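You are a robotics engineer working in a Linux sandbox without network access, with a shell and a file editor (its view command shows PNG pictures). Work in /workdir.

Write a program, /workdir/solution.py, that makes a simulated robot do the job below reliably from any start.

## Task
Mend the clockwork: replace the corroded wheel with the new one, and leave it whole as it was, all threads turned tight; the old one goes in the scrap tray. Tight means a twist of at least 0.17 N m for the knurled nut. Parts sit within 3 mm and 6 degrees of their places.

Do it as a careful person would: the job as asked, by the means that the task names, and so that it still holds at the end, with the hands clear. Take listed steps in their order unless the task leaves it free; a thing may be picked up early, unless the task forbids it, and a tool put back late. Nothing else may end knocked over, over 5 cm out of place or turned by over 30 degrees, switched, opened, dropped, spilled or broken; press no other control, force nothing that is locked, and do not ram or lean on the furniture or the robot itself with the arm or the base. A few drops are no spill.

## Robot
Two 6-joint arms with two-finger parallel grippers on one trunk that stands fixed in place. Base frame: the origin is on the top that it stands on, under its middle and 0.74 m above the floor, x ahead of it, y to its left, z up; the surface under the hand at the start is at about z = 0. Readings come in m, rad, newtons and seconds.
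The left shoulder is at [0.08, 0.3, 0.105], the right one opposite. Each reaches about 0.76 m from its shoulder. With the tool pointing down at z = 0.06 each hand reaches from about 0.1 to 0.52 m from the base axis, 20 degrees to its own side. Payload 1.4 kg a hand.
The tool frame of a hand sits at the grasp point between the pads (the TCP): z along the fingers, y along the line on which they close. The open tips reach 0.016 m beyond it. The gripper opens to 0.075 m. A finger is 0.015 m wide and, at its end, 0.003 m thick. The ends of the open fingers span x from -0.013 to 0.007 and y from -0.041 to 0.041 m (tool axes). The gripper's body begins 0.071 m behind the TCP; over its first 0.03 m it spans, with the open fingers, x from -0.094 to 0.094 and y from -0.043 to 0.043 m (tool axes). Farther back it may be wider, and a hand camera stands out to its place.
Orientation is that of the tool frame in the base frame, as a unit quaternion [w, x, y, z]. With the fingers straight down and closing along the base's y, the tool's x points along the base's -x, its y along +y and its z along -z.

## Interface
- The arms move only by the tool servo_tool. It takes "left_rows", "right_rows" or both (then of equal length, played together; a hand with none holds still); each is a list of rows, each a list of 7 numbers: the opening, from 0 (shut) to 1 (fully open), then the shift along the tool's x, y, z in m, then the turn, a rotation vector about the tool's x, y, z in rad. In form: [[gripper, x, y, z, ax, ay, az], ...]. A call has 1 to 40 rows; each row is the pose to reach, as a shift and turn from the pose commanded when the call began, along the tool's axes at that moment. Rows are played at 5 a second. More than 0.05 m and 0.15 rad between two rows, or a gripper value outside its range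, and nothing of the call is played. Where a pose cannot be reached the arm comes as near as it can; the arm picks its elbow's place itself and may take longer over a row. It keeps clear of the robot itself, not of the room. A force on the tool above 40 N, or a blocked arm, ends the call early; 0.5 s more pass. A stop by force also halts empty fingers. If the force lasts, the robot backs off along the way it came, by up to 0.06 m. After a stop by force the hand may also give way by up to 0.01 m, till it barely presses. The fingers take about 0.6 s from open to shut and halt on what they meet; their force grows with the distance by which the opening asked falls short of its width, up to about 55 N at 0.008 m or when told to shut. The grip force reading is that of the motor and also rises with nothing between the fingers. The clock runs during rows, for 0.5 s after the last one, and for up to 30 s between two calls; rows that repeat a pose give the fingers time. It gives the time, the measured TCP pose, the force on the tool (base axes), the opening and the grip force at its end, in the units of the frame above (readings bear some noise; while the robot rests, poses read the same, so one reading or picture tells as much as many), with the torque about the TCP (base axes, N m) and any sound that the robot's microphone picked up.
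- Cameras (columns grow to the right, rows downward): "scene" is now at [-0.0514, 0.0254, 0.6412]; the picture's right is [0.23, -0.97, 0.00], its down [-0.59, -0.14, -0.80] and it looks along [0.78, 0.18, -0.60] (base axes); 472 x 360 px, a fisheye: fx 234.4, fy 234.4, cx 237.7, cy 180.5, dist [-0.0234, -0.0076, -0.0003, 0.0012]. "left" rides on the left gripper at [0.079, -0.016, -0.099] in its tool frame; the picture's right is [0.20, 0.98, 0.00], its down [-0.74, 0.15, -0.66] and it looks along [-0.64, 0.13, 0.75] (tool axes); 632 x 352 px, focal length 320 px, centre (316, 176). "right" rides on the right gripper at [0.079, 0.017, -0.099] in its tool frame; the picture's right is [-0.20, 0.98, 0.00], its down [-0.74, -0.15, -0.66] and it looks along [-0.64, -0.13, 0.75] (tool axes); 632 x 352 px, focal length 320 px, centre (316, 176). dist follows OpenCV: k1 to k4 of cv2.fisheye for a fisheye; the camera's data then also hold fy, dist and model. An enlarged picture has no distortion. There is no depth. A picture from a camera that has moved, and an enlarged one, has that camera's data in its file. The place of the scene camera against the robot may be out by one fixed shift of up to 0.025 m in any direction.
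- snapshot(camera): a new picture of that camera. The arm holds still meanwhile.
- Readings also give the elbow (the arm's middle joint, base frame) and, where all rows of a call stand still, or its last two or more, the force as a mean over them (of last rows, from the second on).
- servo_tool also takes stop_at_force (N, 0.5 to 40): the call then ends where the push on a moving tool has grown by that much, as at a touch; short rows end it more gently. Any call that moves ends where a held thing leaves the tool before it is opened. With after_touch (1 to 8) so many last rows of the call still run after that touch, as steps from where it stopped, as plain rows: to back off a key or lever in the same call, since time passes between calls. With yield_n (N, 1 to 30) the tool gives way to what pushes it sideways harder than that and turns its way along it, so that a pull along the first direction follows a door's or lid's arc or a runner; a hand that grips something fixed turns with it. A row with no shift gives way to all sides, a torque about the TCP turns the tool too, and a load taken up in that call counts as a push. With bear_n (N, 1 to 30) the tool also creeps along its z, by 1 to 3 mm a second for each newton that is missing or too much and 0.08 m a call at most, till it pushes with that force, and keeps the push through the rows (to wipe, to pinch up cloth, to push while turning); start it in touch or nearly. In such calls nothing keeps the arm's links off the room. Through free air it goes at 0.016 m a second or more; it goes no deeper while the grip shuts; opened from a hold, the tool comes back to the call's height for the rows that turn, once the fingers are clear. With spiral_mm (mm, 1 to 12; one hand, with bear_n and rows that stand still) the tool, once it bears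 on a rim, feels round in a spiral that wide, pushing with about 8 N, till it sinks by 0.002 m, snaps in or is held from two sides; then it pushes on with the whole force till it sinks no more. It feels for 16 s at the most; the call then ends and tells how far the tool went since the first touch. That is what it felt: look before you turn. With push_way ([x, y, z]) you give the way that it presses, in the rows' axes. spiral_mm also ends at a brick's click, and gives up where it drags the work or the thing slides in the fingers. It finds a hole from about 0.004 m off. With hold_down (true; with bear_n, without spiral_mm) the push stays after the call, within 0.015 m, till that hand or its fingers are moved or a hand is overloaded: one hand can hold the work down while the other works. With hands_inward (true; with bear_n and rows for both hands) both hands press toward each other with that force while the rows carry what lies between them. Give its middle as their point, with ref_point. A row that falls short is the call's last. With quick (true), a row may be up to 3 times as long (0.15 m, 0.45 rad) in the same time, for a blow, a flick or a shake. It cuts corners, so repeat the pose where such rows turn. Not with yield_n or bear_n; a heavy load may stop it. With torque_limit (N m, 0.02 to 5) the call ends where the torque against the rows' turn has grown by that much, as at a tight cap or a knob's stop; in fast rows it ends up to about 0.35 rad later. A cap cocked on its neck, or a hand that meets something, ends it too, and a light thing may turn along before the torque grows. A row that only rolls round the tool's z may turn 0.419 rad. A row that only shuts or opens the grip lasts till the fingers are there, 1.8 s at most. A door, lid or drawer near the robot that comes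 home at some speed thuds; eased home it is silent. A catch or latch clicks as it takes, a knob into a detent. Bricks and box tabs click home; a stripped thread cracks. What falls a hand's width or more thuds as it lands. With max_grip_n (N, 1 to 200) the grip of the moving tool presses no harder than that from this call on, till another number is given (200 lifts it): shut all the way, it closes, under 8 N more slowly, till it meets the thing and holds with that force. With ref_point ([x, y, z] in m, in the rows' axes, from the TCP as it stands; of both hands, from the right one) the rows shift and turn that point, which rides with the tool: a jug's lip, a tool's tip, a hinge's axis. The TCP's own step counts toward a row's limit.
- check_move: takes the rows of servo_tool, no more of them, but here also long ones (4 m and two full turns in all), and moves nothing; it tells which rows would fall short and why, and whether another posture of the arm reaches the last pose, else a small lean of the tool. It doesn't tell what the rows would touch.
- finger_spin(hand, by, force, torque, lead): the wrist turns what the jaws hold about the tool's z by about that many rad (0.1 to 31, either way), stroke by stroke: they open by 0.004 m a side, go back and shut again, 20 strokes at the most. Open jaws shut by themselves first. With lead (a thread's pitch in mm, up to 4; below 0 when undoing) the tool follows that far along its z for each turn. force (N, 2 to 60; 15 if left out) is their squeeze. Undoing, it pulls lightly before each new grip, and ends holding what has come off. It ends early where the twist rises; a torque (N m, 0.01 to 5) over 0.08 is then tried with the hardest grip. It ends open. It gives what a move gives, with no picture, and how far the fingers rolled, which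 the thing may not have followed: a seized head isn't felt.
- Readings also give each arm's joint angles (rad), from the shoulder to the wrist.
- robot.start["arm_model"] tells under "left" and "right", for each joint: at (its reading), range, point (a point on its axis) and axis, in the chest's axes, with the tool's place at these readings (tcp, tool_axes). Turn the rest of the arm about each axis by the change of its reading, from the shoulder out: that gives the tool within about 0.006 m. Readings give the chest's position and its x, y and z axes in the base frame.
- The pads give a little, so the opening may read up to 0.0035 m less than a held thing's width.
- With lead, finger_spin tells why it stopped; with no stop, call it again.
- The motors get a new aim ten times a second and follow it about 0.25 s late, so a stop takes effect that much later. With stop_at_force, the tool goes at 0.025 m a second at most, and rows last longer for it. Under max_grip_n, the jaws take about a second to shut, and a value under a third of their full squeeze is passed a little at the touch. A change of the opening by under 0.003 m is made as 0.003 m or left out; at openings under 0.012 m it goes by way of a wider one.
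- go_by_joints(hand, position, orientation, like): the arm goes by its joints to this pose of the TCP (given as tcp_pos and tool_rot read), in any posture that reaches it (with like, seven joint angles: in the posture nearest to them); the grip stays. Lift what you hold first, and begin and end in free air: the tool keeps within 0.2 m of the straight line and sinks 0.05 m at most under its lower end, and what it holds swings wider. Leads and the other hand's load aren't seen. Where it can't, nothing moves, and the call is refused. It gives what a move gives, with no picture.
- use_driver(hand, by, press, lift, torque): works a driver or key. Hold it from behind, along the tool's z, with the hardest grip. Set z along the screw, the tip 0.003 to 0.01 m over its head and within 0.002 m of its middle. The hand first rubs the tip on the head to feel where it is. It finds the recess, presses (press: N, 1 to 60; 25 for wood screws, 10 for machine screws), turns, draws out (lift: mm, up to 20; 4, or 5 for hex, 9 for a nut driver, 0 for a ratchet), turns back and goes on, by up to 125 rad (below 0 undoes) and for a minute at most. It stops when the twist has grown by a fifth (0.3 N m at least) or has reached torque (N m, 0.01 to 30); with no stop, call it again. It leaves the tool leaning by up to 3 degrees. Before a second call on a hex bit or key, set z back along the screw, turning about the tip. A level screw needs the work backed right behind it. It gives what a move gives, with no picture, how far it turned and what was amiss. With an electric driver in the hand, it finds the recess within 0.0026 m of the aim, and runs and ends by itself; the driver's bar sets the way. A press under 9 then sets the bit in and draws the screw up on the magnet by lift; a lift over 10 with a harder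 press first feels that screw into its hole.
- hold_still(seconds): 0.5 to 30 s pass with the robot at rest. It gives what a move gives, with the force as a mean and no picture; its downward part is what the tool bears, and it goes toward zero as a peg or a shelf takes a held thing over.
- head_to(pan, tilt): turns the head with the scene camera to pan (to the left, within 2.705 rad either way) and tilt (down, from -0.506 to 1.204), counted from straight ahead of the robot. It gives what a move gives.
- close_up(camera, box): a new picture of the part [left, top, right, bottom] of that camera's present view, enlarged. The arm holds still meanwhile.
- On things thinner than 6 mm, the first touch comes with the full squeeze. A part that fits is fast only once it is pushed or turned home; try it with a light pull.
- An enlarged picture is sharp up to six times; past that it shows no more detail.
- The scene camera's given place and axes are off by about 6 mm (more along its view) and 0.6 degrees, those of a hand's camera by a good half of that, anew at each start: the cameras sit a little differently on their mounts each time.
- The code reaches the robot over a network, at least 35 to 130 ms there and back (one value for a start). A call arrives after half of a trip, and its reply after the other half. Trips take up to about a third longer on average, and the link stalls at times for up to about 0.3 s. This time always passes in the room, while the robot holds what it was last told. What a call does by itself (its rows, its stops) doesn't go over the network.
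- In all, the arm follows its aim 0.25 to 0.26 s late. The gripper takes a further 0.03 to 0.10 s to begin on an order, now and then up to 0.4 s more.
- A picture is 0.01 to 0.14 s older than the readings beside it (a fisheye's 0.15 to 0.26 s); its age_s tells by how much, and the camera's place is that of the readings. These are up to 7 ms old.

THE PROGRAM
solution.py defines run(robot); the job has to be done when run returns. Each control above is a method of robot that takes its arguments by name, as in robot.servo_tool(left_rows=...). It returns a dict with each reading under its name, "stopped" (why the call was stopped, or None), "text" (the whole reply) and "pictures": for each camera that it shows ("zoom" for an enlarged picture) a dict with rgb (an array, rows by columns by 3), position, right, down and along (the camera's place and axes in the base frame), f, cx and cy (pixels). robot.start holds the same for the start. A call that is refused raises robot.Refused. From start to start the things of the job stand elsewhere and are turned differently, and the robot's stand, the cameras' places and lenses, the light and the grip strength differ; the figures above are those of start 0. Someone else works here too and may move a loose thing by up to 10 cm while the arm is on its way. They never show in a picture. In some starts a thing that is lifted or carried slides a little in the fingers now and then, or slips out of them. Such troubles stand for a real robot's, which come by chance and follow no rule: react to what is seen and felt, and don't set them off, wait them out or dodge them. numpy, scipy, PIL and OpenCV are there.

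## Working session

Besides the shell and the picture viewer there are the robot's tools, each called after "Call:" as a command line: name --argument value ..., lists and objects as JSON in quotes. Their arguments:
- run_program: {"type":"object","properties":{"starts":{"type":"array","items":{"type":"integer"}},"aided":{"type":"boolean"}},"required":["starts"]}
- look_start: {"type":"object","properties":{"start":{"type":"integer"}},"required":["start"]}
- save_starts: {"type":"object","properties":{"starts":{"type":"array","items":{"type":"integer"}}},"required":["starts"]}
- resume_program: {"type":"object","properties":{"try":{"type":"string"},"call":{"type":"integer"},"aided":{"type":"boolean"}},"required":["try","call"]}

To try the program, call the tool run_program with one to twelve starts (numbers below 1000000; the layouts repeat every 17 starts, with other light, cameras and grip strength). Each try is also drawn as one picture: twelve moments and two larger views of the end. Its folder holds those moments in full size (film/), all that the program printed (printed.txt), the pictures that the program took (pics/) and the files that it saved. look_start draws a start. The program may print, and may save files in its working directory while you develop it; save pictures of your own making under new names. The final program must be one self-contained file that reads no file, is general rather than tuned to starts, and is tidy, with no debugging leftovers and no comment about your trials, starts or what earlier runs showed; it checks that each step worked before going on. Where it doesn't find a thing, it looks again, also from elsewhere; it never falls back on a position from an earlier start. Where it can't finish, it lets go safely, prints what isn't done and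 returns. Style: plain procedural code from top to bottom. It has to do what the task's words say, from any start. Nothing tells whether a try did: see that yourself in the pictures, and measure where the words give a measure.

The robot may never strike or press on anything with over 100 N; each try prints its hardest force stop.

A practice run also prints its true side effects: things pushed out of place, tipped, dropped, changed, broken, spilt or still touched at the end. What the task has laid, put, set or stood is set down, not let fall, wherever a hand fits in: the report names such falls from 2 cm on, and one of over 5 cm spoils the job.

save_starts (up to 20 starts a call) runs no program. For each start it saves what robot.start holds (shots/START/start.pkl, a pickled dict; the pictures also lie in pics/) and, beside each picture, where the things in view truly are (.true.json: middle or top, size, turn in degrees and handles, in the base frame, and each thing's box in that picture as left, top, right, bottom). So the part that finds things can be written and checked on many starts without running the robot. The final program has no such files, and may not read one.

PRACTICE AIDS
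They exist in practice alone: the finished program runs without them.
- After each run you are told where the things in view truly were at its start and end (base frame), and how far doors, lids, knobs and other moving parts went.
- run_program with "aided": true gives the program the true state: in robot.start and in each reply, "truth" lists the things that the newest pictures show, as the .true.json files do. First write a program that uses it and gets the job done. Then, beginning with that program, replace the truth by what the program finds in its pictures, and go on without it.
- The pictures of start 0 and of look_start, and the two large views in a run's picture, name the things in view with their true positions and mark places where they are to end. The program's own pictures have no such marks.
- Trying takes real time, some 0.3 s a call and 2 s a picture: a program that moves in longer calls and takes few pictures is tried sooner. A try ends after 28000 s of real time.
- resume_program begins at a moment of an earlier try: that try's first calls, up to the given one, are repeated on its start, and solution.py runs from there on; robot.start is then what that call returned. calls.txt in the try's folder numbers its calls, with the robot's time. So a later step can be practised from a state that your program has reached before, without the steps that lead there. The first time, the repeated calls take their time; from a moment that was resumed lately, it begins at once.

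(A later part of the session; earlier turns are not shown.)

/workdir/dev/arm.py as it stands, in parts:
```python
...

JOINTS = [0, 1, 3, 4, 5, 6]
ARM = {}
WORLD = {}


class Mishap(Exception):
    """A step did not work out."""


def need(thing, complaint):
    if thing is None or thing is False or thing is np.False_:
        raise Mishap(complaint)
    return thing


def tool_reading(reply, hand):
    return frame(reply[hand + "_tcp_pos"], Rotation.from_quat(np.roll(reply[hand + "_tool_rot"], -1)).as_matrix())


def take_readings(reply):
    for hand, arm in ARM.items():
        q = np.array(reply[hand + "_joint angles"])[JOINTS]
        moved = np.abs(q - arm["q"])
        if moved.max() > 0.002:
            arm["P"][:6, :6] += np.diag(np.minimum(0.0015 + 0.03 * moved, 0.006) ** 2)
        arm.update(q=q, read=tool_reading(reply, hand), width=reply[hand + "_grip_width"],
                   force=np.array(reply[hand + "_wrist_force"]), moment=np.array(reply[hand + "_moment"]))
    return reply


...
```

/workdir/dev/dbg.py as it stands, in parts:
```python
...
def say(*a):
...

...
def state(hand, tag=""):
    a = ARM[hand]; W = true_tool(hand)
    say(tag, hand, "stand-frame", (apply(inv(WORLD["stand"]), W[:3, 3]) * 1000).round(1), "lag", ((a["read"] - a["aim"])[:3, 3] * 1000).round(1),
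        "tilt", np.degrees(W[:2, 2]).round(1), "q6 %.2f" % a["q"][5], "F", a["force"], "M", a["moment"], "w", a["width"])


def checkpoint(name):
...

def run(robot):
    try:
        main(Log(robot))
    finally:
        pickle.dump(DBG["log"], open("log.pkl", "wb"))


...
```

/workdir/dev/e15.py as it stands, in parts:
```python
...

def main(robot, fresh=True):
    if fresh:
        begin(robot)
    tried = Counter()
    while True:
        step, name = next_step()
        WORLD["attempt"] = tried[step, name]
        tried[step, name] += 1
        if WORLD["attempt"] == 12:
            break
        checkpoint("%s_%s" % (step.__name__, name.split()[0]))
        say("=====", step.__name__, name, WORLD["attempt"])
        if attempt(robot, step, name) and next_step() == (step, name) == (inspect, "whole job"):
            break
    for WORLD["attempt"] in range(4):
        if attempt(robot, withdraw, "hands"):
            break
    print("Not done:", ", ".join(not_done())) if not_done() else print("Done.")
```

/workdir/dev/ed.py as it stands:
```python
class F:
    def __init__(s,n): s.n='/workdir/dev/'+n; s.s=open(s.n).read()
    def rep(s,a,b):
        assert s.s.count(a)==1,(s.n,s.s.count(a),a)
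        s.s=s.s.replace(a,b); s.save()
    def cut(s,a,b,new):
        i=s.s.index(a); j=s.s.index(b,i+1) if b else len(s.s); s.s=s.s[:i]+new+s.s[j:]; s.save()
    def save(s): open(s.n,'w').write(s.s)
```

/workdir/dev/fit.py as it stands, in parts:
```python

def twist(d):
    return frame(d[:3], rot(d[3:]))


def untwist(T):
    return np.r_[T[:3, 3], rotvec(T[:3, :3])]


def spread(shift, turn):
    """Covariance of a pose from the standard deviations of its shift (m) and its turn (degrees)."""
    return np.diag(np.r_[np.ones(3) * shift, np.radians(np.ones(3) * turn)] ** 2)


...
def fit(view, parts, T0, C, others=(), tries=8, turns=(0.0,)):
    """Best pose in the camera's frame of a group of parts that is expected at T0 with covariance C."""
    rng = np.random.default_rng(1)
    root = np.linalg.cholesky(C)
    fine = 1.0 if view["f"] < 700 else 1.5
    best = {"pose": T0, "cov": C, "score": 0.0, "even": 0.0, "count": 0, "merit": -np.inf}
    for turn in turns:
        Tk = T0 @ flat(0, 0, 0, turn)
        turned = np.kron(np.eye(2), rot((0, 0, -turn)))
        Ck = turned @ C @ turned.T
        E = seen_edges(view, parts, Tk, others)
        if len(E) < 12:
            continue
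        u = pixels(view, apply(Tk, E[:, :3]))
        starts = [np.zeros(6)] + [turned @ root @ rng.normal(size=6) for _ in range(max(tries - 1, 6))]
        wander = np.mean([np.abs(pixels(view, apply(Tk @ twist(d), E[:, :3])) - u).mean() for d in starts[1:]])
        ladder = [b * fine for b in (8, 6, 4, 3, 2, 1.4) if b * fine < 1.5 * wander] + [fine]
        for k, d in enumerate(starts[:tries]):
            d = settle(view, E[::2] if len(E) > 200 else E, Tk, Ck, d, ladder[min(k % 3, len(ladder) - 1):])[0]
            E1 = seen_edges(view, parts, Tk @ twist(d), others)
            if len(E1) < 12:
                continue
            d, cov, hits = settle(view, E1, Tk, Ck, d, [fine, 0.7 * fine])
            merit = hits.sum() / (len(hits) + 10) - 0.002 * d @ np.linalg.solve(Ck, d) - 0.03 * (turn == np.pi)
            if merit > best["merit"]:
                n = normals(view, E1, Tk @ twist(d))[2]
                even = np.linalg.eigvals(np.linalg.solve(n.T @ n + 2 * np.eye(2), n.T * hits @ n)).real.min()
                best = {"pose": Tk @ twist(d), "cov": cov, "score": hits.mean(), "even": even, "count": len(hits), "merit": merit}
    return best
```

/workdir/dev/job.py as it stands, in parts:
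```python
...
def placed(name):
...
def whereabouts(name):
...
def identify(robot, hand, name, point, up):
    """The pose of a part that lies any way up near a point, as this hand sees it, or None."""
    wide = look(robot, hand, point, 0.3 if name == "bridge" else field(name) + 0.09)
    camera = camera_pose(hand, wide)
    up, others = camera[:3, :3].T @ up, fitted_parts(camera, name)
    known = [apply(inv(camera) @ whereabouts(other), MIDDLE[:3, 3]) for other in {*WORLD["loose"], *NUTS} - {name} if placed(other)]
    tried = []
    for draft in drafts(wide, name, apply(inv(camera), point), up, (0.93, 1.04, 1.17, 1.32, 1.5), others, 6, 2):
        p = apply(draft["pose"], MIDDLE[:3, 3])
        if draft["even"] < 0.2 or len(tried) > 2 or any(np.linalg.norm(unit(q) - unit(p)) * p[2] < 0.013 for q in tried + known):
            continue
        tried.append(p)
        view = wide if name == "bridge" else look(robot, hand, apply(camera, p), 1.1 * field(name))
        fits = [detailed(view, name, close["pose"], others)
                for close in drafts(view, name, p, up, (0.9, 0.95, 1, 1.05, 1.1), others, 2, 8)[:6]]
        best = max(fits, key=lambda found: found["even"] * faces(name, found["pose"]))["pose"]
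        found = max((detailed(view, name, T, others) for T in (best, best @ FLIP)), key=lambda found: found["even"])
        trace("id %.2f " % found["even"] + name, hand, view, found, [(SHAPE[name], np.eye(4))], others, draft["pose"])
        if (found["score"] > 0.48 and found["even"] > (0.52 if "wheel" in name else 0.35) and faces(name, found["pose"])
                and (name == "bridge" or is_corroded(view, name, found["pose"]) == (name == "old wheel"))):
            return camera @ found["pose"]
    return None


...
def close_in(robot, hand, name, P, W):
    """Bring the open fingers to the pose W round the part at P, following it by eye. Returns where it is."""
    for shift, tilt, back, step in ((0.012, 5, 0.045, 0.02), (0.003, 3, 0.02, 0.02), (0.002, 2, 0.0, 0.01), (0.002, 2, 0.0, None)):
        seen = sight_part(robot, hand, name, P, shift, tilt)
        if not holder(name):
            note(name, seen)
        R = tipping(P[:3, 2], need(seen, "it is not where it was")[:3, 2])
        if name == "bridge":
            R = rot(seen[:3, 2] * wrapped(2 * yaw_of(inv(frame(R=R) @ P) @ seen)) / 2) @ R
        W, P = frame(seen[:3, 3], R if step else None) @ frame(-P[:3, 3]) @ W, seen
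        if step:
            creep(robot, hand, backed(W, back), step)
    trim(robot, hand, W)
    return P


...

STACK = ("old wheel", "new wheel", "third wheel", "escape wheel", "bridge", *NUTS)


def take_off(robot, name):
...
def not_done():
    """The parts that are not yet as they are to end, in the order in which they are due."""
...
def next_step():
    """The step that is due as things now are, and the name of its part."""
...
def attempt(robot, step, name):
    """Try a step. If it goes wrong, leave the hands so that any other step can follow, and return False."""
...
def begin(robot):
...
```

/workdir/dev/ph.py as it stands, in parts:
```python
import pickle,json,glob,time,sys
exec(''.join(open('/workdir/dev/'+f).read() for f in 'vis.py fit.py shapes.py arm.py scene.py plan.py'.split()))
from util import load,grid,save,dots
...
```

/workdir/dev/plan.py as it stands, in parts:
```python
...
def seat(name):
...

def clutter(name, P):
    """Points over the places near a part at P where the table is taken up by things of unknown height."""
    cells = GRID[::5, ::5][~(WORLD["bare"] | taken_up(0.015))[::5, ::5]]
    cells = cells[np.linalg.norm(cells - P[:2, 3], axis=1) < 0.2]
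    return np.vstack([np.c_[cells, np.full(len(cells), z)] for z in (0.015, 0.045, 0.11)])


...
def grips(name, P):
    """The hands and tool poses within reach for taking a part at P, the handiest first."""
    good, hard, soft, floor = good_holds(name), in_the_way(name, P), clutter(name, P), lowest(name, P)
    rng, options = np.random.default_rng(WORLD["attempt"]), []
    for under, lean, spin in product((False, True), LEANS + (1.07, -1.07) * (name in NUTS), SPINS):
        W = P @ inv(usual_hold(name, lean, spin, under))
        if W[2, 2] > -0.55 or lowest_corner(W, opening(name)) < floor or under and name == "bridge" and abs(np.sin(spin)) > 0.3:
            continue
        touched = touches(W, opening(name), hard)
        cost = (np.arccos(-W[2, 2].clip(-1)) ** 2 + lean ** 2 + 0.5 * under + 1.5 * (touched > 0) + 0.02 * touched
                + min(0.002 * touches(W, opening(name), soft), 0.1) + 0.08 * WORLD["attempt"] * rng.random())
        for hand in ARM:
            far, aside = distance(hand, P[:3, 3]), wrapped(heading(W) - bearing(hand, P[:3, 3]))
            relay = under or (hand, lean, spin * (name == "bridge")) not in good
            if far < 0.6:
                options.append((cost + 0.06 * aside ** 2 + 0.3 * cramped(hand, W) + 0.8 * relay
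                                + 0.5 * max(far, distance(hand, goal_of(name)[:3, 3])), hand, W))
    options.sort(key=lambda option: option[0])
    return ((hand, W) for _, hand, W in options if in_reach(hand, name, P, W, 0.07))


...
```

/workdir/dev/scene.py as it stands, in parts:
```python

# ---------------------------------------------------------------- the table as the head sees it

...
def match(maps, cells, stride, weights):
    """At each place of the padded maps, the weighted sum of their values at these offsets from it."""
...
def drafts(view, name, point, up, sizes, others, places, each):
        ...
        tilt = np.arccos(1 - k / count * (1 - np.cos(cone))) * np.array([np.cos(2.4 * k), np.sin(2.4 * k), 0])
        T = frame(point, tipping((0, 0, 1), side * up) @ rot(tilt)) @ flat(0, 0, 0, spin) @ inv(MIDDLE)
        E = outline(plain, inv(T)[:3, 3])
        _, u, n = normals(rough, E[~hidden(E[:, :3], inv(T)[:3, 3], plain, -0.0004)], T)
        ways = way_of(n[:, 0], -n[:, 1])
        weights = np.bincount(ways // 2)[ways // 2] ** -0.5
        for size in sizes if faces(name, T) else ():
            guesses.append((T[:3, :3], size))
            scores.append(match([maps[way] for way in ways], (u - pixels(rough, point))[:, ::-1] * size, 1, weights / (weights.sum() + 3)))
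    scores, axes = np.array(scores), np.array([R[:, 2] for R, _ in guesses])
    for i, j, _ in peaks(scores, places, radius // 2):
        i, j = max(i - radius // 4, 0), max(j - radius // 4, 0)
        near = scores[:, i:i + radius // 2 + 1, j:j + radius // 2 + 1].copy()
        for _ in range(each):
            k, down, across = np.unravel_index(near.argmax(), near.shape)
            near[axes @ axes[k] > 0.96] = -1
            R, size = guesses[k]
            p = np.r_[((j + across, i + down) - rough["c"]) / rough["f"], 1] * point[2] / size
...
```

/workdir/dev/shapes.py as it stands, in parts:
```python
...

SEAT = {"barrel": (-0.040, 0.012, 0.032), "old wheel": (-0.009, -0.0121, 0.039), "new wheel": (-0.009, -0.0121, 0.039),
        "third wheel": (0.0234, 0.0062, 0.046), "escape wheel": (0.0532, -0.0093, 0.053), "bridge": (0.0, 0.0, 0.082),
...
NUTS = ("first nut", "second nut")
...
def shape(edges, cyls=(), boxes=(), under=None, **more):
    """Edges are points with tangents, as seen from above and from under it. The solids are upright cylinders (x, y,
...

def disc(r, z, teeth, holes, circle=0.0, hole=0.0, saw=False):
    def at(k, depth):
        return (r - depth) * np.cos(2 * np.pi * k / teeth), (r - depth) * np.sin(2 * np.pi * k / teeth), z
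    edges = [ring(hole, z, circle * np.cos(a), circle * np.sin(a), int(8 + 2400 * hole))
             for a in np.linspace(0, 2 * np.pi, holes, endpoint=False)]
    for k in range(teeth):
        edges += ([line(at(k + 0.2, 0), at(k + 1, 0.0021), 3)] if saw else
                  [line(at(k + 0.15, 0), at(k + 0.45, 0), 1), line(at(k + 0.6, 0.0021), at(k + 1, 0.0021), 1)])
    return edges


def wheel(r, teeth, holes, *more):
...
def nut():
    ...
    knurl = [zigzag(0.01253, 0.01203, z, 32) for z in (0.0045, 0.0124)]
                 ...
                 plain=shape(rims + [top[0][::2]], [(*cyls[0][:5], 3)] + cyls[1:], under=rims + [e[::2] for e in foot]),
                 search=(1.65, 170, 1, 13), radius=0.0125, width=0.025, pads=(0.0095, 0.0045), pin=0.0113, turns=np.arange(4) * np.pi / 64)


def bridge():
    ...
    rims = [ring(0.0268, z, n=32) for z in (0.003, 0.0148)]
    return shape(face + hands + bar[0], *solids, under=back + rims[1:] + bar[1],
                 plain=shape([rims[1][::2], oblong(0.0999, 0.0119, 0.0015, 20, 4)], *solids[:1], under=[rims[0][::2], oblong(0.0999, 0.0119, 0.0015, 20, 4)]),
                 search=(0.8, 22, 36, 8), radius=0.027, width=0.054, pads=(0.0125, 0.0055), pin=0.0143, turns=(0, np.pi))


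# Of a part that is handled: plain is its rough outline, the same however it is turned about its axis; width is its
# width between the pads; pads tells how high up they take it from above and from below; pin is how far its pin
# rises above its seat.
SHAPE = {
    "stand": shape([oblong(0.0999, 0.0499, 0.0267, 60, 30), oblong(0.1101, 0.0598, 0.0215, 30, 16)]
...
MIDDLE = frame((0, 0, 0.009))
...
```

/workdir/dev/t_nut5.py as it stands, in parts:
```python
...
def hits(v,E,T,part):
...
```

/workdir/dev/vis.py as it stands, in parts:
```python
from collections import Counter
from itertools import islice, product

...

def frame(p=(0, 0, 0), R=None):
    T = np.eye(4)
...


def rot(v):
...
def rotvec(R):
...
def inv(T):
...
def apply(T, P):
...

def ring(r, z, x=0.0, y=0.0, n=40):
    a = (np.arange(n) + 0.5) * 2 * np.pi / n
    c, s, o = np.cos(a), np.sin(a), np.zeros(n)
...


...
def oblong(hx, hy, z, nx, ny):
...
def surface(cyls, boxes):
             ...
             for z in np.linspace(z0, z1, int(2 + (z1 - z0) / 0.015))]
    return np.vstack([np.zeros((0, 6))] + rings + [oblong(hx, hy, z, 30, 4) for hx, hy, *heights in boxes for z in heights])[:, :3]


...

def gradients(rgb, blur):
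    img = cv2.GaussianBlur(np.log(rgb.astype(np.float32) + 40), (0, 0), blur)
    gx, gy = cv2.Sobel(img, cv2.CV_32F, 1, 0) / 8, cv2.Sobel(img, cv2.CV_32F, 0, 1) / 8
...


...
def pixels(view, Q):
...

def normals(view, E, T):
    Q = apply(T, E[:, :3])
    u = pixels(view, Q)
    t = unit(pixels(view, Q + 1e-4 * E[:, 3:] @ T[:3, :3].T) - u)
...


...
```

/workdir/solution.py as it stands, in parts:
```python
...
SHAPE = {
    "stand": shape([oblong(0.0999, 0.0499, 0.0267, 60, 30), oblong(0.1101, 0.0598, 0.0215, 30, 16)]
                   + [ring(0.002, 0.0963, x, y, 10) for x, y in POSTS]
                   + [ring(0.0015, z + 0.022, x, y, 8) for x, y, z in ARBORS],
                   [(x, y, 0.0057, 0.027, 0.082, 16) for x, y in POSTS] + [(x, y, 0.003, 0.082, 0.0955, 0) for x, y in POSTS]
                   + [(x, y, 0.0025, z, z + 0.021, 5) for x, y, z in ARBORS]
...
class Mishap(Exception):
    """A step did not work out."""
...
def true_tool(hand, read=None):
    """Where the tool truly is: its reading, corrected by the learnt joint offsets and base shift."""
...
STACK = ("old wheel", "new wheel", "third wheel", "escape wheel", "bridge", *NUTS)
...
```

```bash
cd /workdir/dev; python3 - <<'E'
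from ed import F
v=F('vis.py')
v.rep('''from collections import Counter
''','''"""Mend the clockwork: take the movement apart down to the corroded wheel, scrap that, and build it up with the new one.

The head finds the stand, the tray and the bare places on the table. The hands' cameras fit edge models of the stand and
of the parts to their pictures, which tells both where the parts are and how far the soft arms are from their readings.
The program keeps a record of where each part is, and always does the step that is due by that record; so a part that
has been moved or has slipped away is searched for, and the work goes on from there.
"""
from collections import Counter
''')
v.rep('''def frame(p=(0, 0, 0), R=None):''','''# ---------------------------------------------------------------- poses (4 by 4 matrices) and outlines

def frame(p=(0, 0, 0), R=None):''')
v.rep('''def ring(r, z, x=0.0, y=0.0, n=40):
''','''def twist(d):
    return frame(d[:3], rot(d[3:]))


def untwist(T):
    return np.r_[T[:3, 3], rotvec(T[:3, :3])]


def ring(r, z, x=0.0, y=0.0, n=40):
    """Edge points on a level circle. Each row of edge points holds a point and its tangent."""
''')
v.cut('''def twist(d):
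    return frame(d[:3], rot(d[3:]))


def untwist(T):
    return np.r_[T[:3, 3], rotvec(T[:3, :3])]


def spread''','def spread','') if False else None
v.rep('''    return np.vstack([np.zeros((0, 6))] + rings + [oblong(hx, hy, z, 30, 4) for hx, hy, *heights in boxes for z in heights])[:, :3]
''','''    rims = [oblong(hx, hy, z, 30, 4) for hx, hy, *heights in boxes for z in heights]
    return np.vstack([np.zeros((0, 6))] + rings + rims)[:, :3]
''')
v.rep('''def gradients(rgb, blur):
''','''# ---------------------------------------------------------------- fitting outlines to a picture

def gradients(rgb, blur):
''')
v.rep('''def normals(view, E, T):
''','''def normals(view, E, T):
    """The edge points E at T: in the camera's frame, as pixels, and their normals in the picture."""
''')
f=F('fit.py')
f.rep('''def twist(d):
    return frame(d[:3], rot(d[3:]))


def untwist(T):
    return np.r_[T[:3, 3], rotvec(T[:3, :3])]


''','')
f.rep('''    """Best pose in the camera's frame of a group of parts that is expected at T0 with covariance C."""
''','''    """Best pose in the camera's frame of a group of parts that is expected at T0 with covariance C. Its score is the
    share of the edge points that the picture bears out, and even is that share in the weakest direction."""
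''')
f.rep('''                best = {"pose": Tk @ twist(d), "cov": cov, "score": hits.mean(), "even": even, "count": len(hits), "merit": merit}
''','''                best = {"pose": Tk @ twist(d), "cov": cov, "score": hits.mean(), "even": even, "count": len(hits),
                        "merit": merit}
''')
s=F('shapes.py')
s.rep('''                 search=(1.65, 170, 1, 13), radius=0.0125, width=0.025, pads=(0.0095, 0.0045), pin=0.0113, turns=np.arange(4) * np.pi / 64)
''','''                 search=(1.65, 170, 1, 13), radius=0.0125, width=0.025, pads=(0.0095, 0.0045), pin=0.0113,
                 turns=np.arange(4) * np.pi / 64)
''')
s.rep('''    return shape(face + hands + bar[0], *solids, under=back + rims[1:] + bar[1],
                 plain=shape([rims[1][::2], oblong(0.0999, 0.0119, 0.0015, 20, 4)], *solids[:1], under=[rims[0][::2], oblong(0.0999, 0.0119, 0.0015, 20, 4)]),
''','''    strip = oblong(0.0999, 0.0119, 0.0015, 20, 4)
    return shape(face + hands + bar[0], *solids, under=back + rims[1:] + bar[1],
                 plain=shape([rims[1][::2], strip], solids[0], under=[rims[0][::2], strip]),
''')
s.rep('''# Of a part that is handled: plain is its rough outline, the same however it is turned about its axis; width is its
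# width between the pads; pads tells how high up they take it from above and from below; pin is how far its pin
# rises above its seat.
''','''# Of a part that is handled: plain is its rough outline; width is its width between the pads; pads tells how high up
# they take it from above and from below; pin is how far its pin rises above its seat; turns are the turns about its
# axis that are tried in a fit; search is the greatest tilt, the numbers of tilts and of spins, and the radius in
# pixels with which it is looked for.
''')
s.rep('''SEAT = {"barrel"''','''# Where the parts sit in the frame of the stand, whose x runs along the bridge toward the escape wheel.
SEAT = {"barrel"''')
s.rep('''def disc(r, z, teeth, holes, circle=0.0, hole=0.0, saw=False):
''','''def disc(r, z, teeth, holes, circle=0.0, hole=0.0, saw=False):
    """The edges of a wheel's teeth, and of the holes that stand on a circle within them."""
''')
c=F('scene.py')
c.rep('''            scores.append(match([maps[way] for way in ways], (u - pixels(rough, point))[:, ::-1] * size, 1, weights / (weights.sum() + 3)))
''','''            offsets = (u - pixels(rough, point))[:, ::-1] * size
            scores.append(match([maps[way] for way in ways], offsets, 1, weights / (weights.sum() + 3)))
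''')
c.rep('# ---------------------------------------------------------------- the table as the head sees it','# ---------------------------------------------------------------- finding things in a picture')
a=F('arm.py')
a.rep('''JOINTS = [0, 1, 3, 4, 5, 6]
ARM = {}
WORLD = {}
''','''JOINTS = [0, 1, 3, 4, 5, 6]

# For each hand: its arm's model, its newest readings, the pose that it was last sent to (aim), how its camera sits on
# it (mount), and the errors of its joints and its base as the pictures have shown them (error, with covariance P).
ARM = {}

# The poses of the stand and the tray, and the record of the parts: fitted (with their poses on the stand), loose (with
# their poses in the room) or held (by hand, with their poses in the tool's frame).
WORLD = {}
''')
a.rep('''                   force=np.array(reply[hand + "_wrist_force"]), moment=np.array(reply[hand + "_moment"]))''','''                   moment=np.array(reply[hand + "_moment"]))''')
a.rep('''def need(thing, complaint):
''','''def need(thing, complaint):
    """Hand on a thing that the step cannot do without, or end the step if it is None or false."""
''')
d=F('dbg.py'); d.rep('"F", a["force"], ','')
j=F('job.py')
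j.rep('''    known = [apply(inv(camera) @ whereabouts(other), MIDDLE[:3, 3]) for other in {*WORLD["loose"], *NUTS} - {name} if placed(other)]
''','''    known = [apply(inv(camera) @ whereabouts(other), MIDDLE[:3, 3])
             for other in {*WORLD["loose"], *NUTS} - {name} if placed(other)]
''')
j.rep('''    for shift, tilt, back, step in ((0.012, 5, 0.045, 0.02), (0.003, 3, 0.02, 0.02), (0.002, 2, 0.0, 0.01), (0.002, 2, 0.0, None)):
''','''    stages = (0.012, 5, 0.045, 0.02), (0.003, 3, 0.02, 0.02), (0.002, 2, 0.0, 0.01), (0.002, 2, 0.0, None)
    for shift, tilt, back, step in stages:
''')
j.rep('''STACK = ("old wheel", "new wheel", "third wheel", "escape wheel", "bridge", *NUTS)
''','''STACK = ("old wheel", "new wheel", "third wheel", "escape wheel", "bridge", *NUTS)
ATTEMPTS = 12
''')
E
cat > full.py <<'E'


def main(robot, fresh=True):
    if fresh:
        begin(robot)
    tried = Counter()
    while True:
        step, name = next_step()
        WORLD["attempt"] = tried[step, name]
        tried[step, name] += 1
        if WORLD["attempt"] == ATTEMPTS:
            break
        checkpoint("%s_%s" % (step.__name__, name.split()[0]))
        say("=====", step.__name__, name, WORLD["attempt"])
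        if attempt(robot, step, name) and next_step() == (step, name) == (inspect, "whole job"):
            break
    for count in range(4):
        WORLD["attempt"] = count
        if attempt(robot, withdraw, "hands"):
            break
    print("Not done: " + ", ".join(not_done()) if not_done() else "Done.")
E
cat inj.py full.py > e15.py
cat > mkf <<'E'
#!/usr/bin/env python3
import re, py_compile
src = ''.join(open('/workdir/dev/' + f).read() for f in 'vis.py fit.py shapes.py arm.py scene.py plan.py job.py full.py'.split())
src = src.replace('def main(robot, fresh=True):\n    if fresh:\n        begin(robot)\n', 'def run(robot):\n    begin(robot)\n')
src = ''.join(l for l in src.splitlines(True) if not re.match(r'\s+(say|state|trace|checkpoint)\(', l))
open('/workdir/solution.py', 'w').write(src)
py_compile.compile('/workdir/solution.py', doraise=True)
import ast, builtins
tree = ast.parse(src)
defined = {n.name for n in ast.walk(tree) if isinstance(n, (ast.FunctionDef, ast.ClassDef))}
loads = [n.id for n in ast.walk(tree) if isinstance(n, ast.Name) and isinstance(n.ctx, ast.Load)]
stores = {n.id for n in ast.walk(tree) if isinstance(n, ast.Name) and isinstance(n.ctx, ast.Store)} | {a.arg for a in ast.walk(tree) if isinstance(a, ast.arg)}
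print('unused functions', defined - set(loads) - {'run'})
print('unknown names', set(loads) - defined - stores - set(dir(builtins)) - {'np', 'cv2', 'Rotation', 'Counter', 'islice', 'product', 'mishap'})
for f in ast.walk(tree):
    if isinstance(f, ast.FunctionDef):
        st = {n.id for n in ast.walk(f) if isinstance(n, ast.Name) and isinstance(n.ctx, ast.Store)} | {a.arg for a in f.args.args}
        ld = {n.id for n in ast.walk(f) if isinstance(n, ast.Name) and isinstance(n.ctx, ast.Load)}
        if st - ld - {'_'}: print('unused in', f.name, st - ld - {'_'})
top = {t.id for n in tree.body if isinstance(n, ast.Assign) for t in ast.walk(n) if isinstance(t, ast.Name) and isinstance(t.ctx, ast.Store)}
print('unused constants', top - set(loads), 'lines', src.count('\n'), 'longest', max(map(len, src.splitlines())))
E
chmod +x mkf; ./mkf; grep -n -E "^(def twist|def untwist|# ---)" ../solution.py
```

```text
unused functions set()
unknown names set()
unused in clutter {'name'}
unused constants set() lines 1896 longest 129
16:# ---------------------------------------------------------------- poses (4 by 4 matrices) and outlines
55:def twist(d):
59:def untwist(T):
130:# ---------------------------------------------------------------- fitting outlines to a picture
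278:# ---------------------------------------------------------------- the parts (metres, each in its own frame)
381:# ---------------------------------------------------------------- the arms
572:# ---------------------------------------------------------------- looking with a hand
705:# ---------------------------------------------------------------- finding things in a picture
844:# ---------------------------------------------------------------- choosing a hand, a grip and a place
1161:# ---------------------------------------------------------------- going about
1229:# ---------------------------------------------------------------- searching
1396:# ---------------------------------------------------------------- taking and setting down
1592:# ---------------------------------------------------------------- fitting a part on its pins
1670:# ---------------------------------------------------------------- the nuts
1737:def twist_felt(hand):
1791:# ---------------------------------------------------------------- the job
```

```bash
cd /workdir/dev; python3 - <<'E'
from ed import F
p=F('plan.py')
p.rep('''def clutter(name, P):
    """Points over the places near a part at P''','''def clutter(P):
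    """Points over the places near a part at P''')
p.rep("clutter(name, P), lowest","clutter(P), lowest")
E
cat > inj.py <<'E'


_play = play
INJ = {"plan": None, "rng": None}


def play(robot, hand, poses, grips=None, **options):
    if INJ["rng"] is None and WORLD.get("stand") is not None:
        rng = INJ["rng"] = np.random.default_rng(int(abs(WORLD["stand"][1, 3]) * 1e7))
        carries = [(n, ph) for n in STACK[2:] for ph in (0, 1)] + [("old wheel", 0), ("new wheel", 1), ("bridge", 0), ("bridge", 1)]
        INJ["plan"] = {carries[k]: rng.choice(["swing", "swing", "swing", "any"]) for k in rng.choice(len(carries), 3, replace=False)}
    name = WORLD["held"].get(hand, (None,))[0]
    key = name, int("old wheel" in WORLD["done"])
    if name and key in INJ["plan"] and len(poses) >= 3 and grips is None and (options.get("quick") or INJ["plan"][key] == "any" and INJ["rng"].random() < 0.4):
        k = int(INJ["rng"].integers(1, len(poses)))
        del INJ["plan"][key]
        g = (SHAPE[name]["width"] + 0.008) / 0.075
        _play(robot, hand, poses[:k] + [poses[k]] * 3 + [poses[k]] * 2, [0.0] * k + [g] * 3 + [0.0] * 2, **options)
        print("INJ", name, true_tool(hand)[:3, 3].round(2)); say("INJECTED", name, true_tool(hand)[:3, 3])
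        raise Mishap("x")
    return _play(robot, hand, poses, grips, **options)
E
cat inj.py full.py > e15.py; ./mk e15.py
```

```text
(no output)
```

Call:
run_program --starts '[100,101,102,103,104,105,106,107]'

```text
start 100: the program ran to its end; ended at 854 s after 655 calls; force stops 0; side effects: none; picture: runs/028_start100/film.png
truly, at the start (base frame, m): movement stand middle [0.203, 0.06, 0.048], turned -21.0 degrees; spring barrel middle [0.17, 0.085, 0.043], turned -21.0 degrees; escape wheel middle [0.249, 0.033, 0.066], turned -21.0 degrees; new wheel middle [0.191, -0.094, 0.013], turned 62.0 degrees; dial bridge middle [0.203, 0.06, 0.09], turned -21.0 degrees; knurled nut middle [0.12, 0.091, 0.091], turned -21.0 degrees; knurled nut middle [0.285, 0.029, 0.091], turned -21.0 degrees; corroded wheel middle [0.19, 0.052, 0.052], turned -21.0 degrees; movement scrap top [0.445, 0.28, 0.004], turned -90.0 degrees; scrap tray middle [0.445, 0.28, 0.011], turned -90.0 degrees; peg board middle [0.323, -0.191, 0.012], turned -98.0 degrees; dinner candle middle [0.45, 0.45, 0.038], turned -90.0 degrees; short candle cup middle [0.34, 0.465, 0.018], turned -90.0 degrees; dinner candle middle [0.45, 0.51, 0.038], turned -90.0 degrees; lens board middle [0.35, -0.51, 0.037], turned 0.0 degrees; card carrier middle [0.44, -0.51, 0.029], turned 0.0 degrees
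truly, at the end (base frame, m): movement stand middle [0.203, 0.06, 0.048], turned -21.0 degrees; spring barrel middle [0.17, 0.085, 0.043], turned -21.0 degrees; third wheel middle [0.227, 0.058, 0.059], turned -23.0 degrees; escape wheel middle [0.25, 0.032, 0.066], turned 6.0 degrees; new wheel middle [0.19, 0.052, 0.052], turned 84.0 degrees; dial bridge middle [0.203, 0.06, 0.09], turned -21.0 degrees; knurled nut middle [0.12, 0.091, 0.091], turned -172.0 degrees; knurled nut middle [0.285, 0.029, 0.091], turned -138.0 degrees; corroded wheel middle [0.449, 0.281, 0.017], turned 172.0 degrees; movement scrap top [0.445, 0.28, 0.004], turned -90.0 degrees; eye hood middle [0.249, -0.51, 0.031], turned 0.0 degrees; drip pan middle [0.24, 0.461, 0.005], turned -90.0 degrees; drip pan middle [0.24, 0.543, 0.005], turned -90.0 degrees; dividing fin middle [0.24, -0.65, 0.03], turned -90.0 degrees; short candle cup middle [0.34, 0.465, 0.018], turned -90.0 degrees; lens board middle [0.35, -0.51, 0.037], turned 0.0 degrees
INJ old wheel [0.34 0.11 0.15]
old wheel: x
INJ bridge [0.27 0.2  0.14]
bridge: x
INJ second nut [0.33 0.16 0.09]
second nut: x
Done.

start 101: the program ran to its end; ended at 969 s after 673 calls; force stops 0; side effects: none; picture: runs/028_start101/film.png
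truly, at the start (base frame, m): movement stand middle [0.21, 0.01, 0.048], turned -84.0 degrees; spring barrel middle [0.218, 0.051, 0.043], turned -84.0 degrees; escape wheel middle [0.207, -0.044, 0.066], turned -84.0 degrees; new wheel middle [0.222, -0.31, 0.025], turned -105.0 degrees; dial bridge middle [0.21, 0.01, 0.09], turned -84.0 degrees; knurled nut middle [0.201, 0.098, 0.091], turned -84.0 degrees; knurled nut middle [0.219, -0.077, 0.091], turned -84.0 degrees; corroded wheel middle [0.197, 0.018, 0.052], turned -84.0 degrees; movement scrap top [0.445, 0.28, 0.004], turned -90.0 degrees; scrap tray middle [0.445, 0.28, 0.011], turned -90.0 degrees; dinner candle middle [0.45, 0.45, 0.038], turned -90.0 degrees; peg board middle [0.254, -0.302, 0.012], turned -60.0 degrees; short candle cup middle [0.34, 0.465, 0.018], turned -90.0 degrees; dinner candle middle [0.45, 0.51, 0.038], turned -90.0 degrees; lens board middle [0.35, -0.51, 0.037], turned 0.0 degrees; candle holder block middle [0.45, 0.51, 0.011], turned -90.0 degrees
truly, at the end (base frame, m): movement stand middle [0.21, 0.01, 0.048], turned -84.0 degrees; spring barrel middle [0.218, 0.051, 0.043], turned -84.0 degrees; third wheel middle [0.219, -0.012, 0.059], turned -98.0 degrees; escape wheel middle [0.207, -0.044, 0.066], turned -124.0 degrees; new wheel middle [0.198, 0.018, 0.052], turned 5.0 degrees; dial bridge middle [0.21, 0.01, 0.09], turned -84.0 degrees; knurled nut middle [0.201, 0.098, 0.091], turned 93.0 degrees; knurled nut middle [0.22, -0.077, 0.091], turned -133.0 degrees; corroded wheel middle [0.449, 0.28, 0.017], turned -18.0 degrees; movement scrap top [0.445, 0.28, 0.004], turned -90.0 degrees; eye hood middle [0.249, -0.51, 0.031], turned 0.0 degrees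; drip pan middle [0.24, 0.461, 0.005], turned -90.0 degrees; drip pan middle [0.24, 0.543, 0.005], turned -90.0 degrees; dividing fin middle [0.24, -0.65, 0.03], turned -90.0 degrees; short candle cup middle [0.34, 0.465, 0.018], turned -90.0 degrees; short candle cup middle [0.34, 0.54, 0.018], turned -90.0 degrees
INJ second nut [ 0.25 -0.14  0.14]
second nut: x
INJ escape wheel [ 0.28 -0.04  0.14]
escape wheel: x
INJ third wheel [ 0.26 -0.01  0.14]
third wheel: x
Done.

start 102: the program ran to its end; ended at 1612 s after 1128 calls; force stops 0; side effects: none; picture: runs/028_start102/film.png
truly, at the start (base frame, m): movement stand middle [0.226, 0.327, 0.048], turned -100.0 degrees; third wheel middle [0.227, 0.302, 0.059], turned -100.0 degrees; escape wheel middle [0.207, 0.276, 0.066], turned -100.0 degrees; new wheel middle [0.214, 0.09, 0.013], turned -42.0 degrees; dial bridge middle [0.226, 0.327, 0.09], turned -100.0 degrees; knurled nut middle [0.21, 0.24, 0.091], turned -100.0 degrees; movement scrap top [0.395, 0.48, 0.004], turned -90.0 degrees; card carrier middle [0.39, -0.31, 0.029], turned 0.0 degrees; lens board middle [0.3, -0.31, 0.037], turned 0.0 degrees; scrap tray middle [0.395, 0.48, 0.011], turned -90.0 degrees; eye hood middle [0.199, -0.31, 0.031], turned 0.0 degrees; leaflet middle [0.553, 0.096, 0.133], turned -96.0 degrees; slide rail middle [0.43, -0.595, 0.011], turned -90.0 degrees; peg board middle [0.23, 0.01, 0.012], turned -112.0 degrees; leaflet middle [0.604, -0.585, 0.133], turned -90.0 degrees; dinner candle middle [0.4, 0.65, 0.038], turned -90.0 degrees
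truly, at the end (base frame, m): movement stand middle [0.226, 0.327, 0.048], turned -100.0 degrees; spring barrel middle [0.245, 0.364, 0.043], turned -100.0 degrees; third wheel middle [0.228, 0.303, 0.059], turned -90.0 degrees; escape wheel middle [0.207, 0.276, 0.066], turned -115.0 degrees; new wheel middle [0.216, 0.337, 0.052], turned 58.0 degrees; dial bridge middle [0.225, 0.326, 0.09], turned -100.0 degrees; knurled nut middle [0.242, 0.413, 0.091], turned 37.0 degrees; knurled nut middle [0.329, -0.139, 0.007], turned 33.0 degrees; corroded wheel middle [0.397, 0.48, 0.017], turned -123.0 degrees; movement scrap top [0.395, 0.48, 0.004], turned -90.0 degrees; dividing fin middle [0.19, -0.45, 0.03], turned -90.0 degrees; eye hood middle [0.199, -0.31, 0.031], turned 0.0 degrees; drip pan middle [0.19, 0.661, 0.005], turned -90.0 degrees; lens board middle [0.3, -0.31, 0.037], turned 0.0 degrees; drip pan middle [0.19, 0.743, 0.005], turned -90.0 degrees; scrap tray middle [0.395, 0.48, 0.011], turned -90.0 degrees
INJ first nut [0.32 0.36 0.15]
first nut: x
INJ escape wheel [0.2  0.27 0.11]
escape wheel: x
INJ second nut [0.21 0.24 0.14]
second nut: x
second nut: it is nowhere to be seen
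second nut: it is nowhere to be seen
second nut: it is nowhere to be seen
second nut: it is not in the fingers
second nut: it is nowhere to be seen
second nut: it is nowhere to be seen
second nut: it is nowhere to be seen
second nut: it is not where it was
second nut: it is not where it was
second nut: it is not where it was
second nut: it is not where it was
second nut: it is not where it was
Not done: second nut

start 103: the program ran to its end; ended at 1005 s after 722 calls; force stops 0; side effects: none; picture: runs/028_start103/film.png
truly, at the start (base frame, m): movement stand middle [0.367, 0.141, 0.048], turned -86.0 degrees; spring barrel middle [0.377, 0.181, 0.043], turned -86.0 degrees; third wheel middle [0.375, 0.118, 0.059], turned -86.0 degrees; escape wheel middle [0.361, 0.087, 0.066], turned -86.0 degrees; new wheel middle [0.198, -0.023, 0.013], turned 52.0 degrees; dial bridge middle [0.367, 0.141, 0.09], turned -86.0 degrees; knurled nut middle [0.362, 0.229, 0.091], turned -86.0 degrees; knurled nut middle [0.373, 0.053, 0.091], turned -86.0 degrees; corroded wheel middle [0.355, 0.149, 0.052], turned -86.0 degrees; movement scrap top [0.445, 0.38, 0.004], turned -90.0 degrees; scrap tray middle [0.445, 0.38, 0.011], turned -90.0 degrees; lens board middle [0.35, -0.41, 0.037], turned 0.0 degrees; card carrier middle [0.44, -0.41, 0.029], turned 0.0 degrees; peg board middle [0.33, -0.175, 0.012], turned -90.0 degrees; eye hood middle [0.249, -0.41, 0.031], turned 0.0 degrees; dinner candle middle [0.45, 0.55, 0.038], turned -90.0 degrees
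truly, at the end (base frame, m): movement stand middle [0.368, 0.141, 0.048], turned -86.0 degrees; spring barrel middle [0.377, 0.181, 0.043], turned -86.0 degrees; third wheel middle [0.375, 0.118, 0.059], turned -76.0 degrees; escape wheel middle [0.362, 0.087, 0.066], turned 3.0 degrees; new wheel middle [0.355, 0.149, 0.052], turned 92.0 degrees; dial bridge middle [0.367, 0.141, 0.09], turned -86.0 degrees; knurled nut middle [0.362, 0.229, 0.091], turned 62.0 degrees; knurled nut middle [0.373, 0.053, 0.091], turned 169.0 degrees; corroded wheel middle [0.447, 0.384, 0.017], turned -48.0 degrees; movement scrap top [0.445, 0.38, 0.004], turned -90.0 degrees; dividing fin middle [0.24, -0.55, 0.03], turned -90.0 degrees; eye hood middle [0.249, -0.41, 0.031], turned 0.0 degrees; short candle cup middle [0.34, 0.565, 0.018], turned -90.0 degrees; lens board middle [0.35, -0.41, 0.037], turned 0.0 degrees; dinner candle middle [0.45, 0.55, 0.038], turned -90.0 degrees; card carrier middle [0.44, -0.41, 0.029], turned 0.0 degrees
INJ second nut [0.26 0.05 0.14]
second nut: x
INJ bridge [0.35 0.21 0.14]
bridge: x
INJ first nut [0.3  0.18 0.14]
first nut: x
Done.

start 104: the program ran to its end; ended at 938 s after 765 calls; force stops 0; side effects: none; picture: runs/028_start104/film.png
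truly, at the start (base frame, m): movement stand middle [0.387, 0.112, 0.048], turned -46.0 degrees; spring barrel middle [0.368, 0.149, 0.043], turned -46.0 degrees; escape wheel middle [0.417, 0.067, 0.066], turned -46.0 degrees; new wheel middle [0.081, -0.16, 0.013], turned -22.0 degrees; dial bridge middle [0.387, 0.112, 0.09], turned -46.0 degrees; knurled nut middle [0.326, 0.176, 0.091], turned -46.0 degrees; knurled nut middle [0.447, 0.048, 0.091], turned -46.0 degrees; corroded wheel middle [0.372, 0.11, 0.052], turned -46.0 degrees; movement scrap top [0.445, 0.43, 0.004], turned -90.0 degrees; lens board middle [0.35, -0.36, 0.037], turned 0.0 degrees; card carrier middle [0.44, -0.36, 0.029], turned 0.0 degrees; scrap tray middle [0.445, 0.43, 0.011], turned -90.0 degrees; eye hood middle [0.249, -0.36, 0.031], turned 0.0 degrees; leaflet middle [0.658, 0.199, 0.133], turned -93.0 degrees; peg board middle [0.209, -0.105, 0.012], turned -78.0 degrees; short candle cup middle [0.34, 0.615, 0.018], turned -90.0 degrees
truly, at the end (base frame, m): movement stand middle [0.387, 0.112, 0.048], turned -47.0 degrees; spring barrel middle [0.368, 0.149, 0.043], turned -47.0 degrees; third wheel middle [0.407, 0.1, 0.059], turned -8.0 degrees; escape wheel middle [0.416, 0.067, 0.066], turned -155.0 degrees; new wheel middle [0.371, 0.111, 0.052], turned 31.0 degrees; dial bridge middle [0.387, 0.113, 0.09], turned -47.0 degrees; knurled nut middle [0.447, 0.048, 0.091], turned -40.0 degrees; knurled nut middle [0.326, 0.176, 0.091], turned -137.0 degrees; corroded wheel middle [0.45, 0.436, 0.017], turned 42.0 degrees; movement scrap top [0.445, 0.43, 0.004], turned -90.0 degrees; dividing fin middle [0.24, -0.5, 0.03], turned -90.0 degrees; eye hood middle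 [0.249, -0.36, 0.031], turned 0.0 degrees; lens board middle [0.35, -0.36, 0.037], turned 0.0 degrees; short candle cup middle [0.34, 0.615, 0.018], turned -90.0 degrees; card carrier middle [0.44, -0.36, 0.029], turned 0.0 degrees; scrap tray middle [0.445, 0.43, 0.011], turned -90.0 degrees
INJ first nut [0.29 0.3  0.14]
first nut: x
INJ old wheel [0.44 0.25 0.14]
old wheel: x
new wheel: the arm fell short
new wheel: the arm fell short
third wheel: it is not where it was
INJ bridge [0.38 0.1  0.14]
bridge: x
Done.

start 105: the program ran to its end; ended at 823 s after 607 calls; force stops 0; side effects: none; picture: runs/028_start105/film.png
truly, at the start (base frame, m): movement stand middle [0.265, -0.02, 0.048], turned -122.0 degrees; spring barrel middle [0.297, 0.007, 0.043], turned -122.0 degrees; third wheel middle [0.258, -0.043, 0.059], turned -122.0 degrees; escape wheel middle [0.229, -0.06, 0.066], turned -122.0 degrees; new wheel middle [0.346, -0.207, 0.013], turned 60.0 degrees; dial bridge middle [0.265, -0.02, 0.09], turned -122.0 degrees; knurled nut middle [0.312, 0.054, 0.091], turned -122.0 degrees; knurled nut middle [0.218, -0.094, 0.091], turned -122.0 degrees; corroded wheel middle [0.26, -0.006, 0.052], turned -122.0 degrees; movement scrap top [0.395, 0.23, 0.004], turned -90.0 degrees; scrap tray middle [0.395, 0.23, 0.011], turned -90.0 degrees; dinner candle middle [0.4, 0.4, 0.038], turned -90.0 degrees; peg board middle [0.28, -0.325, 0.012], turned -90.0 degrees; dinner candle middle [0.4, 0.46, 0.038], turned -90.0 degrees; candle holder block middle [0.4, 0.46, 0.011], turned -90.0 degrees; dinner candle middle [0.4, 0.52, 0.038], turned -90.0 degrees
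truly, at the end (base frame, m): movement stand middle [0.265, -0.02, 0.048], turned -123.0 degrees; spring barrel middle [0.297, 0.007, 0.043], turned -123.0 degrees; third wheel middle [0.258, -0.043, 0.059], turned -159.0 degrees; escape wheel middle [0.229, -0.06, 0.066], turned -148.0 degrees; new wheel middle [0.26, -0.006, 0.052], turned 77.0 degrees; dial bridge middle [0.266, -0.02, 0.09], turned -123.0 degrees; knurled nut middle [0.313, 0.054, 0.091], turned 173.0 degrees; knurled nut middle [0.218, -0.094, 0.091], turned 79.0 degrees; corroded wheel middle [0.398, 0.235, 0.017], turned -72.0 degrees; movement scrap top [0.395, 0.23, 0.004], turned -90.0 degrees; drip pan middle [0.19, 0.493, 0.005], turned -90.0 degrees; eye hood middle [0.199, -0.56, 0.031], turned 0.0 degrees; drip pan middle [0.19, 0.411, 0.005], turned -90.0 degrees; short candle cup middle [0.29, 0.49, 0.018], turned -90.0 degrees; tall candle cup middle [0.29, 0.565, 0.023], turned -90.0 degrees; short candle cup middle [0.29, 0.415, 0.018], turned -90.0 degrees
INJ escape wheel [ 0.27 -0.17  0.14]
escape wheel: x
new wheel: it is not where it was
INJ escape wheel [ 0.24 -0.17  0.11]
escape wheel: x
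INJ bridge [0.16 0.13 0.04]
bridge: x
Done.

start 106: the program ran to its end; ended at 894 s after 636 calls; force stops 0; side effects: none; picture: runs/028_start106/film.png
truly, at the start (base frame, m): movement stand middle [0.328, 0.098, 0.048], turned -90.0 degrees; spring barrel middle [0.34, 0.138, 0.043], turned -90.0 degrees; third wheel middle [0.334, 0.075, 0.059], turned -90.0 degrees; escape wheel middle [0.319, 0.045, 0.066], turned -90.0 degrees; new wheel middle [0.11, -0.069, 0.013], turned -179.0 degrees; dial bridge middle [0.328, 0.098, 0.09], turned -90.0 degrees; knurled nut middle [0.328, 0.186, 0.091], turned -90.0 degrees; knurled nut middle [0.328, 0.01, 0.091], turned -90.0 degrees; corroded wheel middle [0.316, 0.107, 0.052], turned -90.0 degrees; movement scrap top [0.395, 0.43, 0.004], turned -90.0 degrees; card carrier middle [0.39, -0.36, 0.029], turned 0.0 degrees; lens board middle [0.3, -0.36, 0.037], turned 0.0 degrees; scrap tray middle [0.395, 0.43, 0.011], turned -90.0 degrees; eye hood middle [0.199, -0.36, 0.031], turned 0.0 degrees; peg board middle [0.28, -0.125, 0.012], turned -90.0 degrees; leaflet middle [0.591, 0.09, 0.133], turned -93.0 degrees
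truly, at the end (base frame, m): movement stand middle [0.328, 0.098, 0.048], turned -90.0 degrees; spring barrel middle [0.34, 0.138, 0.043], turned -90.0 degrees; third wheel middle [0.334, 0.075, 0.059], turned 73.0 degrees; escape wheel middle [0.318, 0.045, 0.066], turned 10.0 degrees; new wheel middle [0.316, 0.107, 0.052], turned -122.0 degrees; dial bridge middle [0.236, 0.117, 0.016], turned -100.0 degrees; knurled nut middle [0.307, 0.29, 0.007], turned 172.0 degrees; knurled nut middle [0.21, 0.12, 0.007], turned 125.0 degrees; corroded wheel middle [0.396, 0.44, 0.017], turned -37.0 degrees; movement scrap top [0.395, 0.43, 0.004], turned -90.0 degrees; dividing fin middle [0.19, -0.5, 0.03], turned -90.0 degrees; eye hood middle [0.199, -0.36, 0.031], turned 0.0 degrees; lens board middle [0.3, -0.36, 0.037], turned 0.0 degrees; card carrier middle [0.39, -0.36, 0.029], turned 0.0 degrees; scrap tray middle [0.395, 0.43, 0.011], turned -90.0 degrees; dinner candle middle [0.4, 0.6, 0.038], turned -90.0 degrees
escape wheel: the arm was stopped
escape wheel: it is nowhere to be seen
new wheel: it is not where it was
INJ third wheel [0.33 0.11 0.15]
third wheel: x
INJ bridge [0.33 0.09 0.14]
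bridge: x
bridge: something is in the way
bridge: something is in the way
bridge: something is in the way
bridge: something is in the way
bridge: something is in the way
bridge: something is in the way
bridge: something is in the way
bridge: something is in the way
bridge: something is in the way
bridge: something is in the way
bridge: something is in the way
Not done: bridge, first nut, second nut

start 107: the program ran to its end; ended at 1347 s after 987 calls; force stops 0; side effects: none; picture: runs/028_start107/film.png
truly, at the start (base frame, m): movement stand middle [0.275, 0.239, 0.048], turned -112.0 degrees; third wheel middle [0.272, 0.214, 0.059], turned -112.0 degrees; escape wheel middle [0.247, 0.193, 0.066], turned -112.0 degrees; new wheel middle [0.168, 0.002, 0.013], turned -52.0 degrees; dial bridge middle [0.275, 0.239, 0.09], turned -112.0 degrees; knurled nut middle [0.308, 0.32, 0.091], turned -112.0 degrees; knurled nut middle [0.242, 0.157, 0.091], turned -112.0 degrees; corroded wheel middle [0.267, 0.251, 0.052], turned -112.0 degrees; movement scrap top [0.445, 0.53, 0.004], turned -90.0 degrees; lens board middle [0.35, -0.26, 0.037], turned 0.0 degrees; card carrier middle [0.44, -0.26, 0.029], turned 0.0 degrees; eye hood middle [0.249, -0.26, 0.031], turned 0.0 degrees; dividing fin middle [0.24, -0.4, 0.03], turned -90.0 degrees; scrap tray middle [0.445, 0.53, 0.011], turned -90.0 degrees; leaflet middle [0.643, 0.158, 0.133], turned -88.0 degrees; slide rail middle [0.48, -0.545, 0.011], turned -90.0 degrees
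truly, at the end (base frame, m): movement stand middle [0.275, 0.238, 0.048], turned -112.0 degrees; spring barrel middle [0.301, 0.271, 0.043], turned -112.0 degrees; third wheel middle [0.273, 0.214, 0.059], turned -142.0 degrees; escape wheel middle [0.247, 0.192, 0.066], turned -111.0 degrees; new wheel middle [0.268, 0.251, 0.052], turned 2.0 degrees; dial bridge middle [0.275, 0.238, 0.09], turned -112.0 degrees; knurled nut middle [0.308, 0.32, 0.091], turned 106.0 degrees; knurled nut middle [0.243, 0.157, 0.091], turned -125.0 degrees; corroded wheel middle [0.445, 0.539, 0.017], turned -5.0 degrees; movement scrap top [0.445, 0.53, 0.004], turned -90.0 degrees; dividing fin middle [0.24, -0.4, 0.03], turned -90.0 degrees; eye hood middle [0.249, -0.26, 0.031], turned 0.0 degrees; lens board middle [0.35, -0.26, 0.037], turned 0.0 degrees; scrap tray middle [0.445, 0.53, 0.011], turned -90.0 degrees; slide rail middle [0.48, -0.545, 0.011], turned -90.0 degrees; card carrier middle [0.44, -0.26, 0.029], turned 0.0 degrees
INJ second nut [0.3  0.13 0.15]
second nut: x
INJ bridge [0.34 0.2  0.14]
bridge: x
INJ escape wheel [0.25 0.19 0.11]
escape wheel: x
escape wheel: it is nowhere to be seen
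second nut: it is not where it was
second nut: it is not where it was
Done.
```

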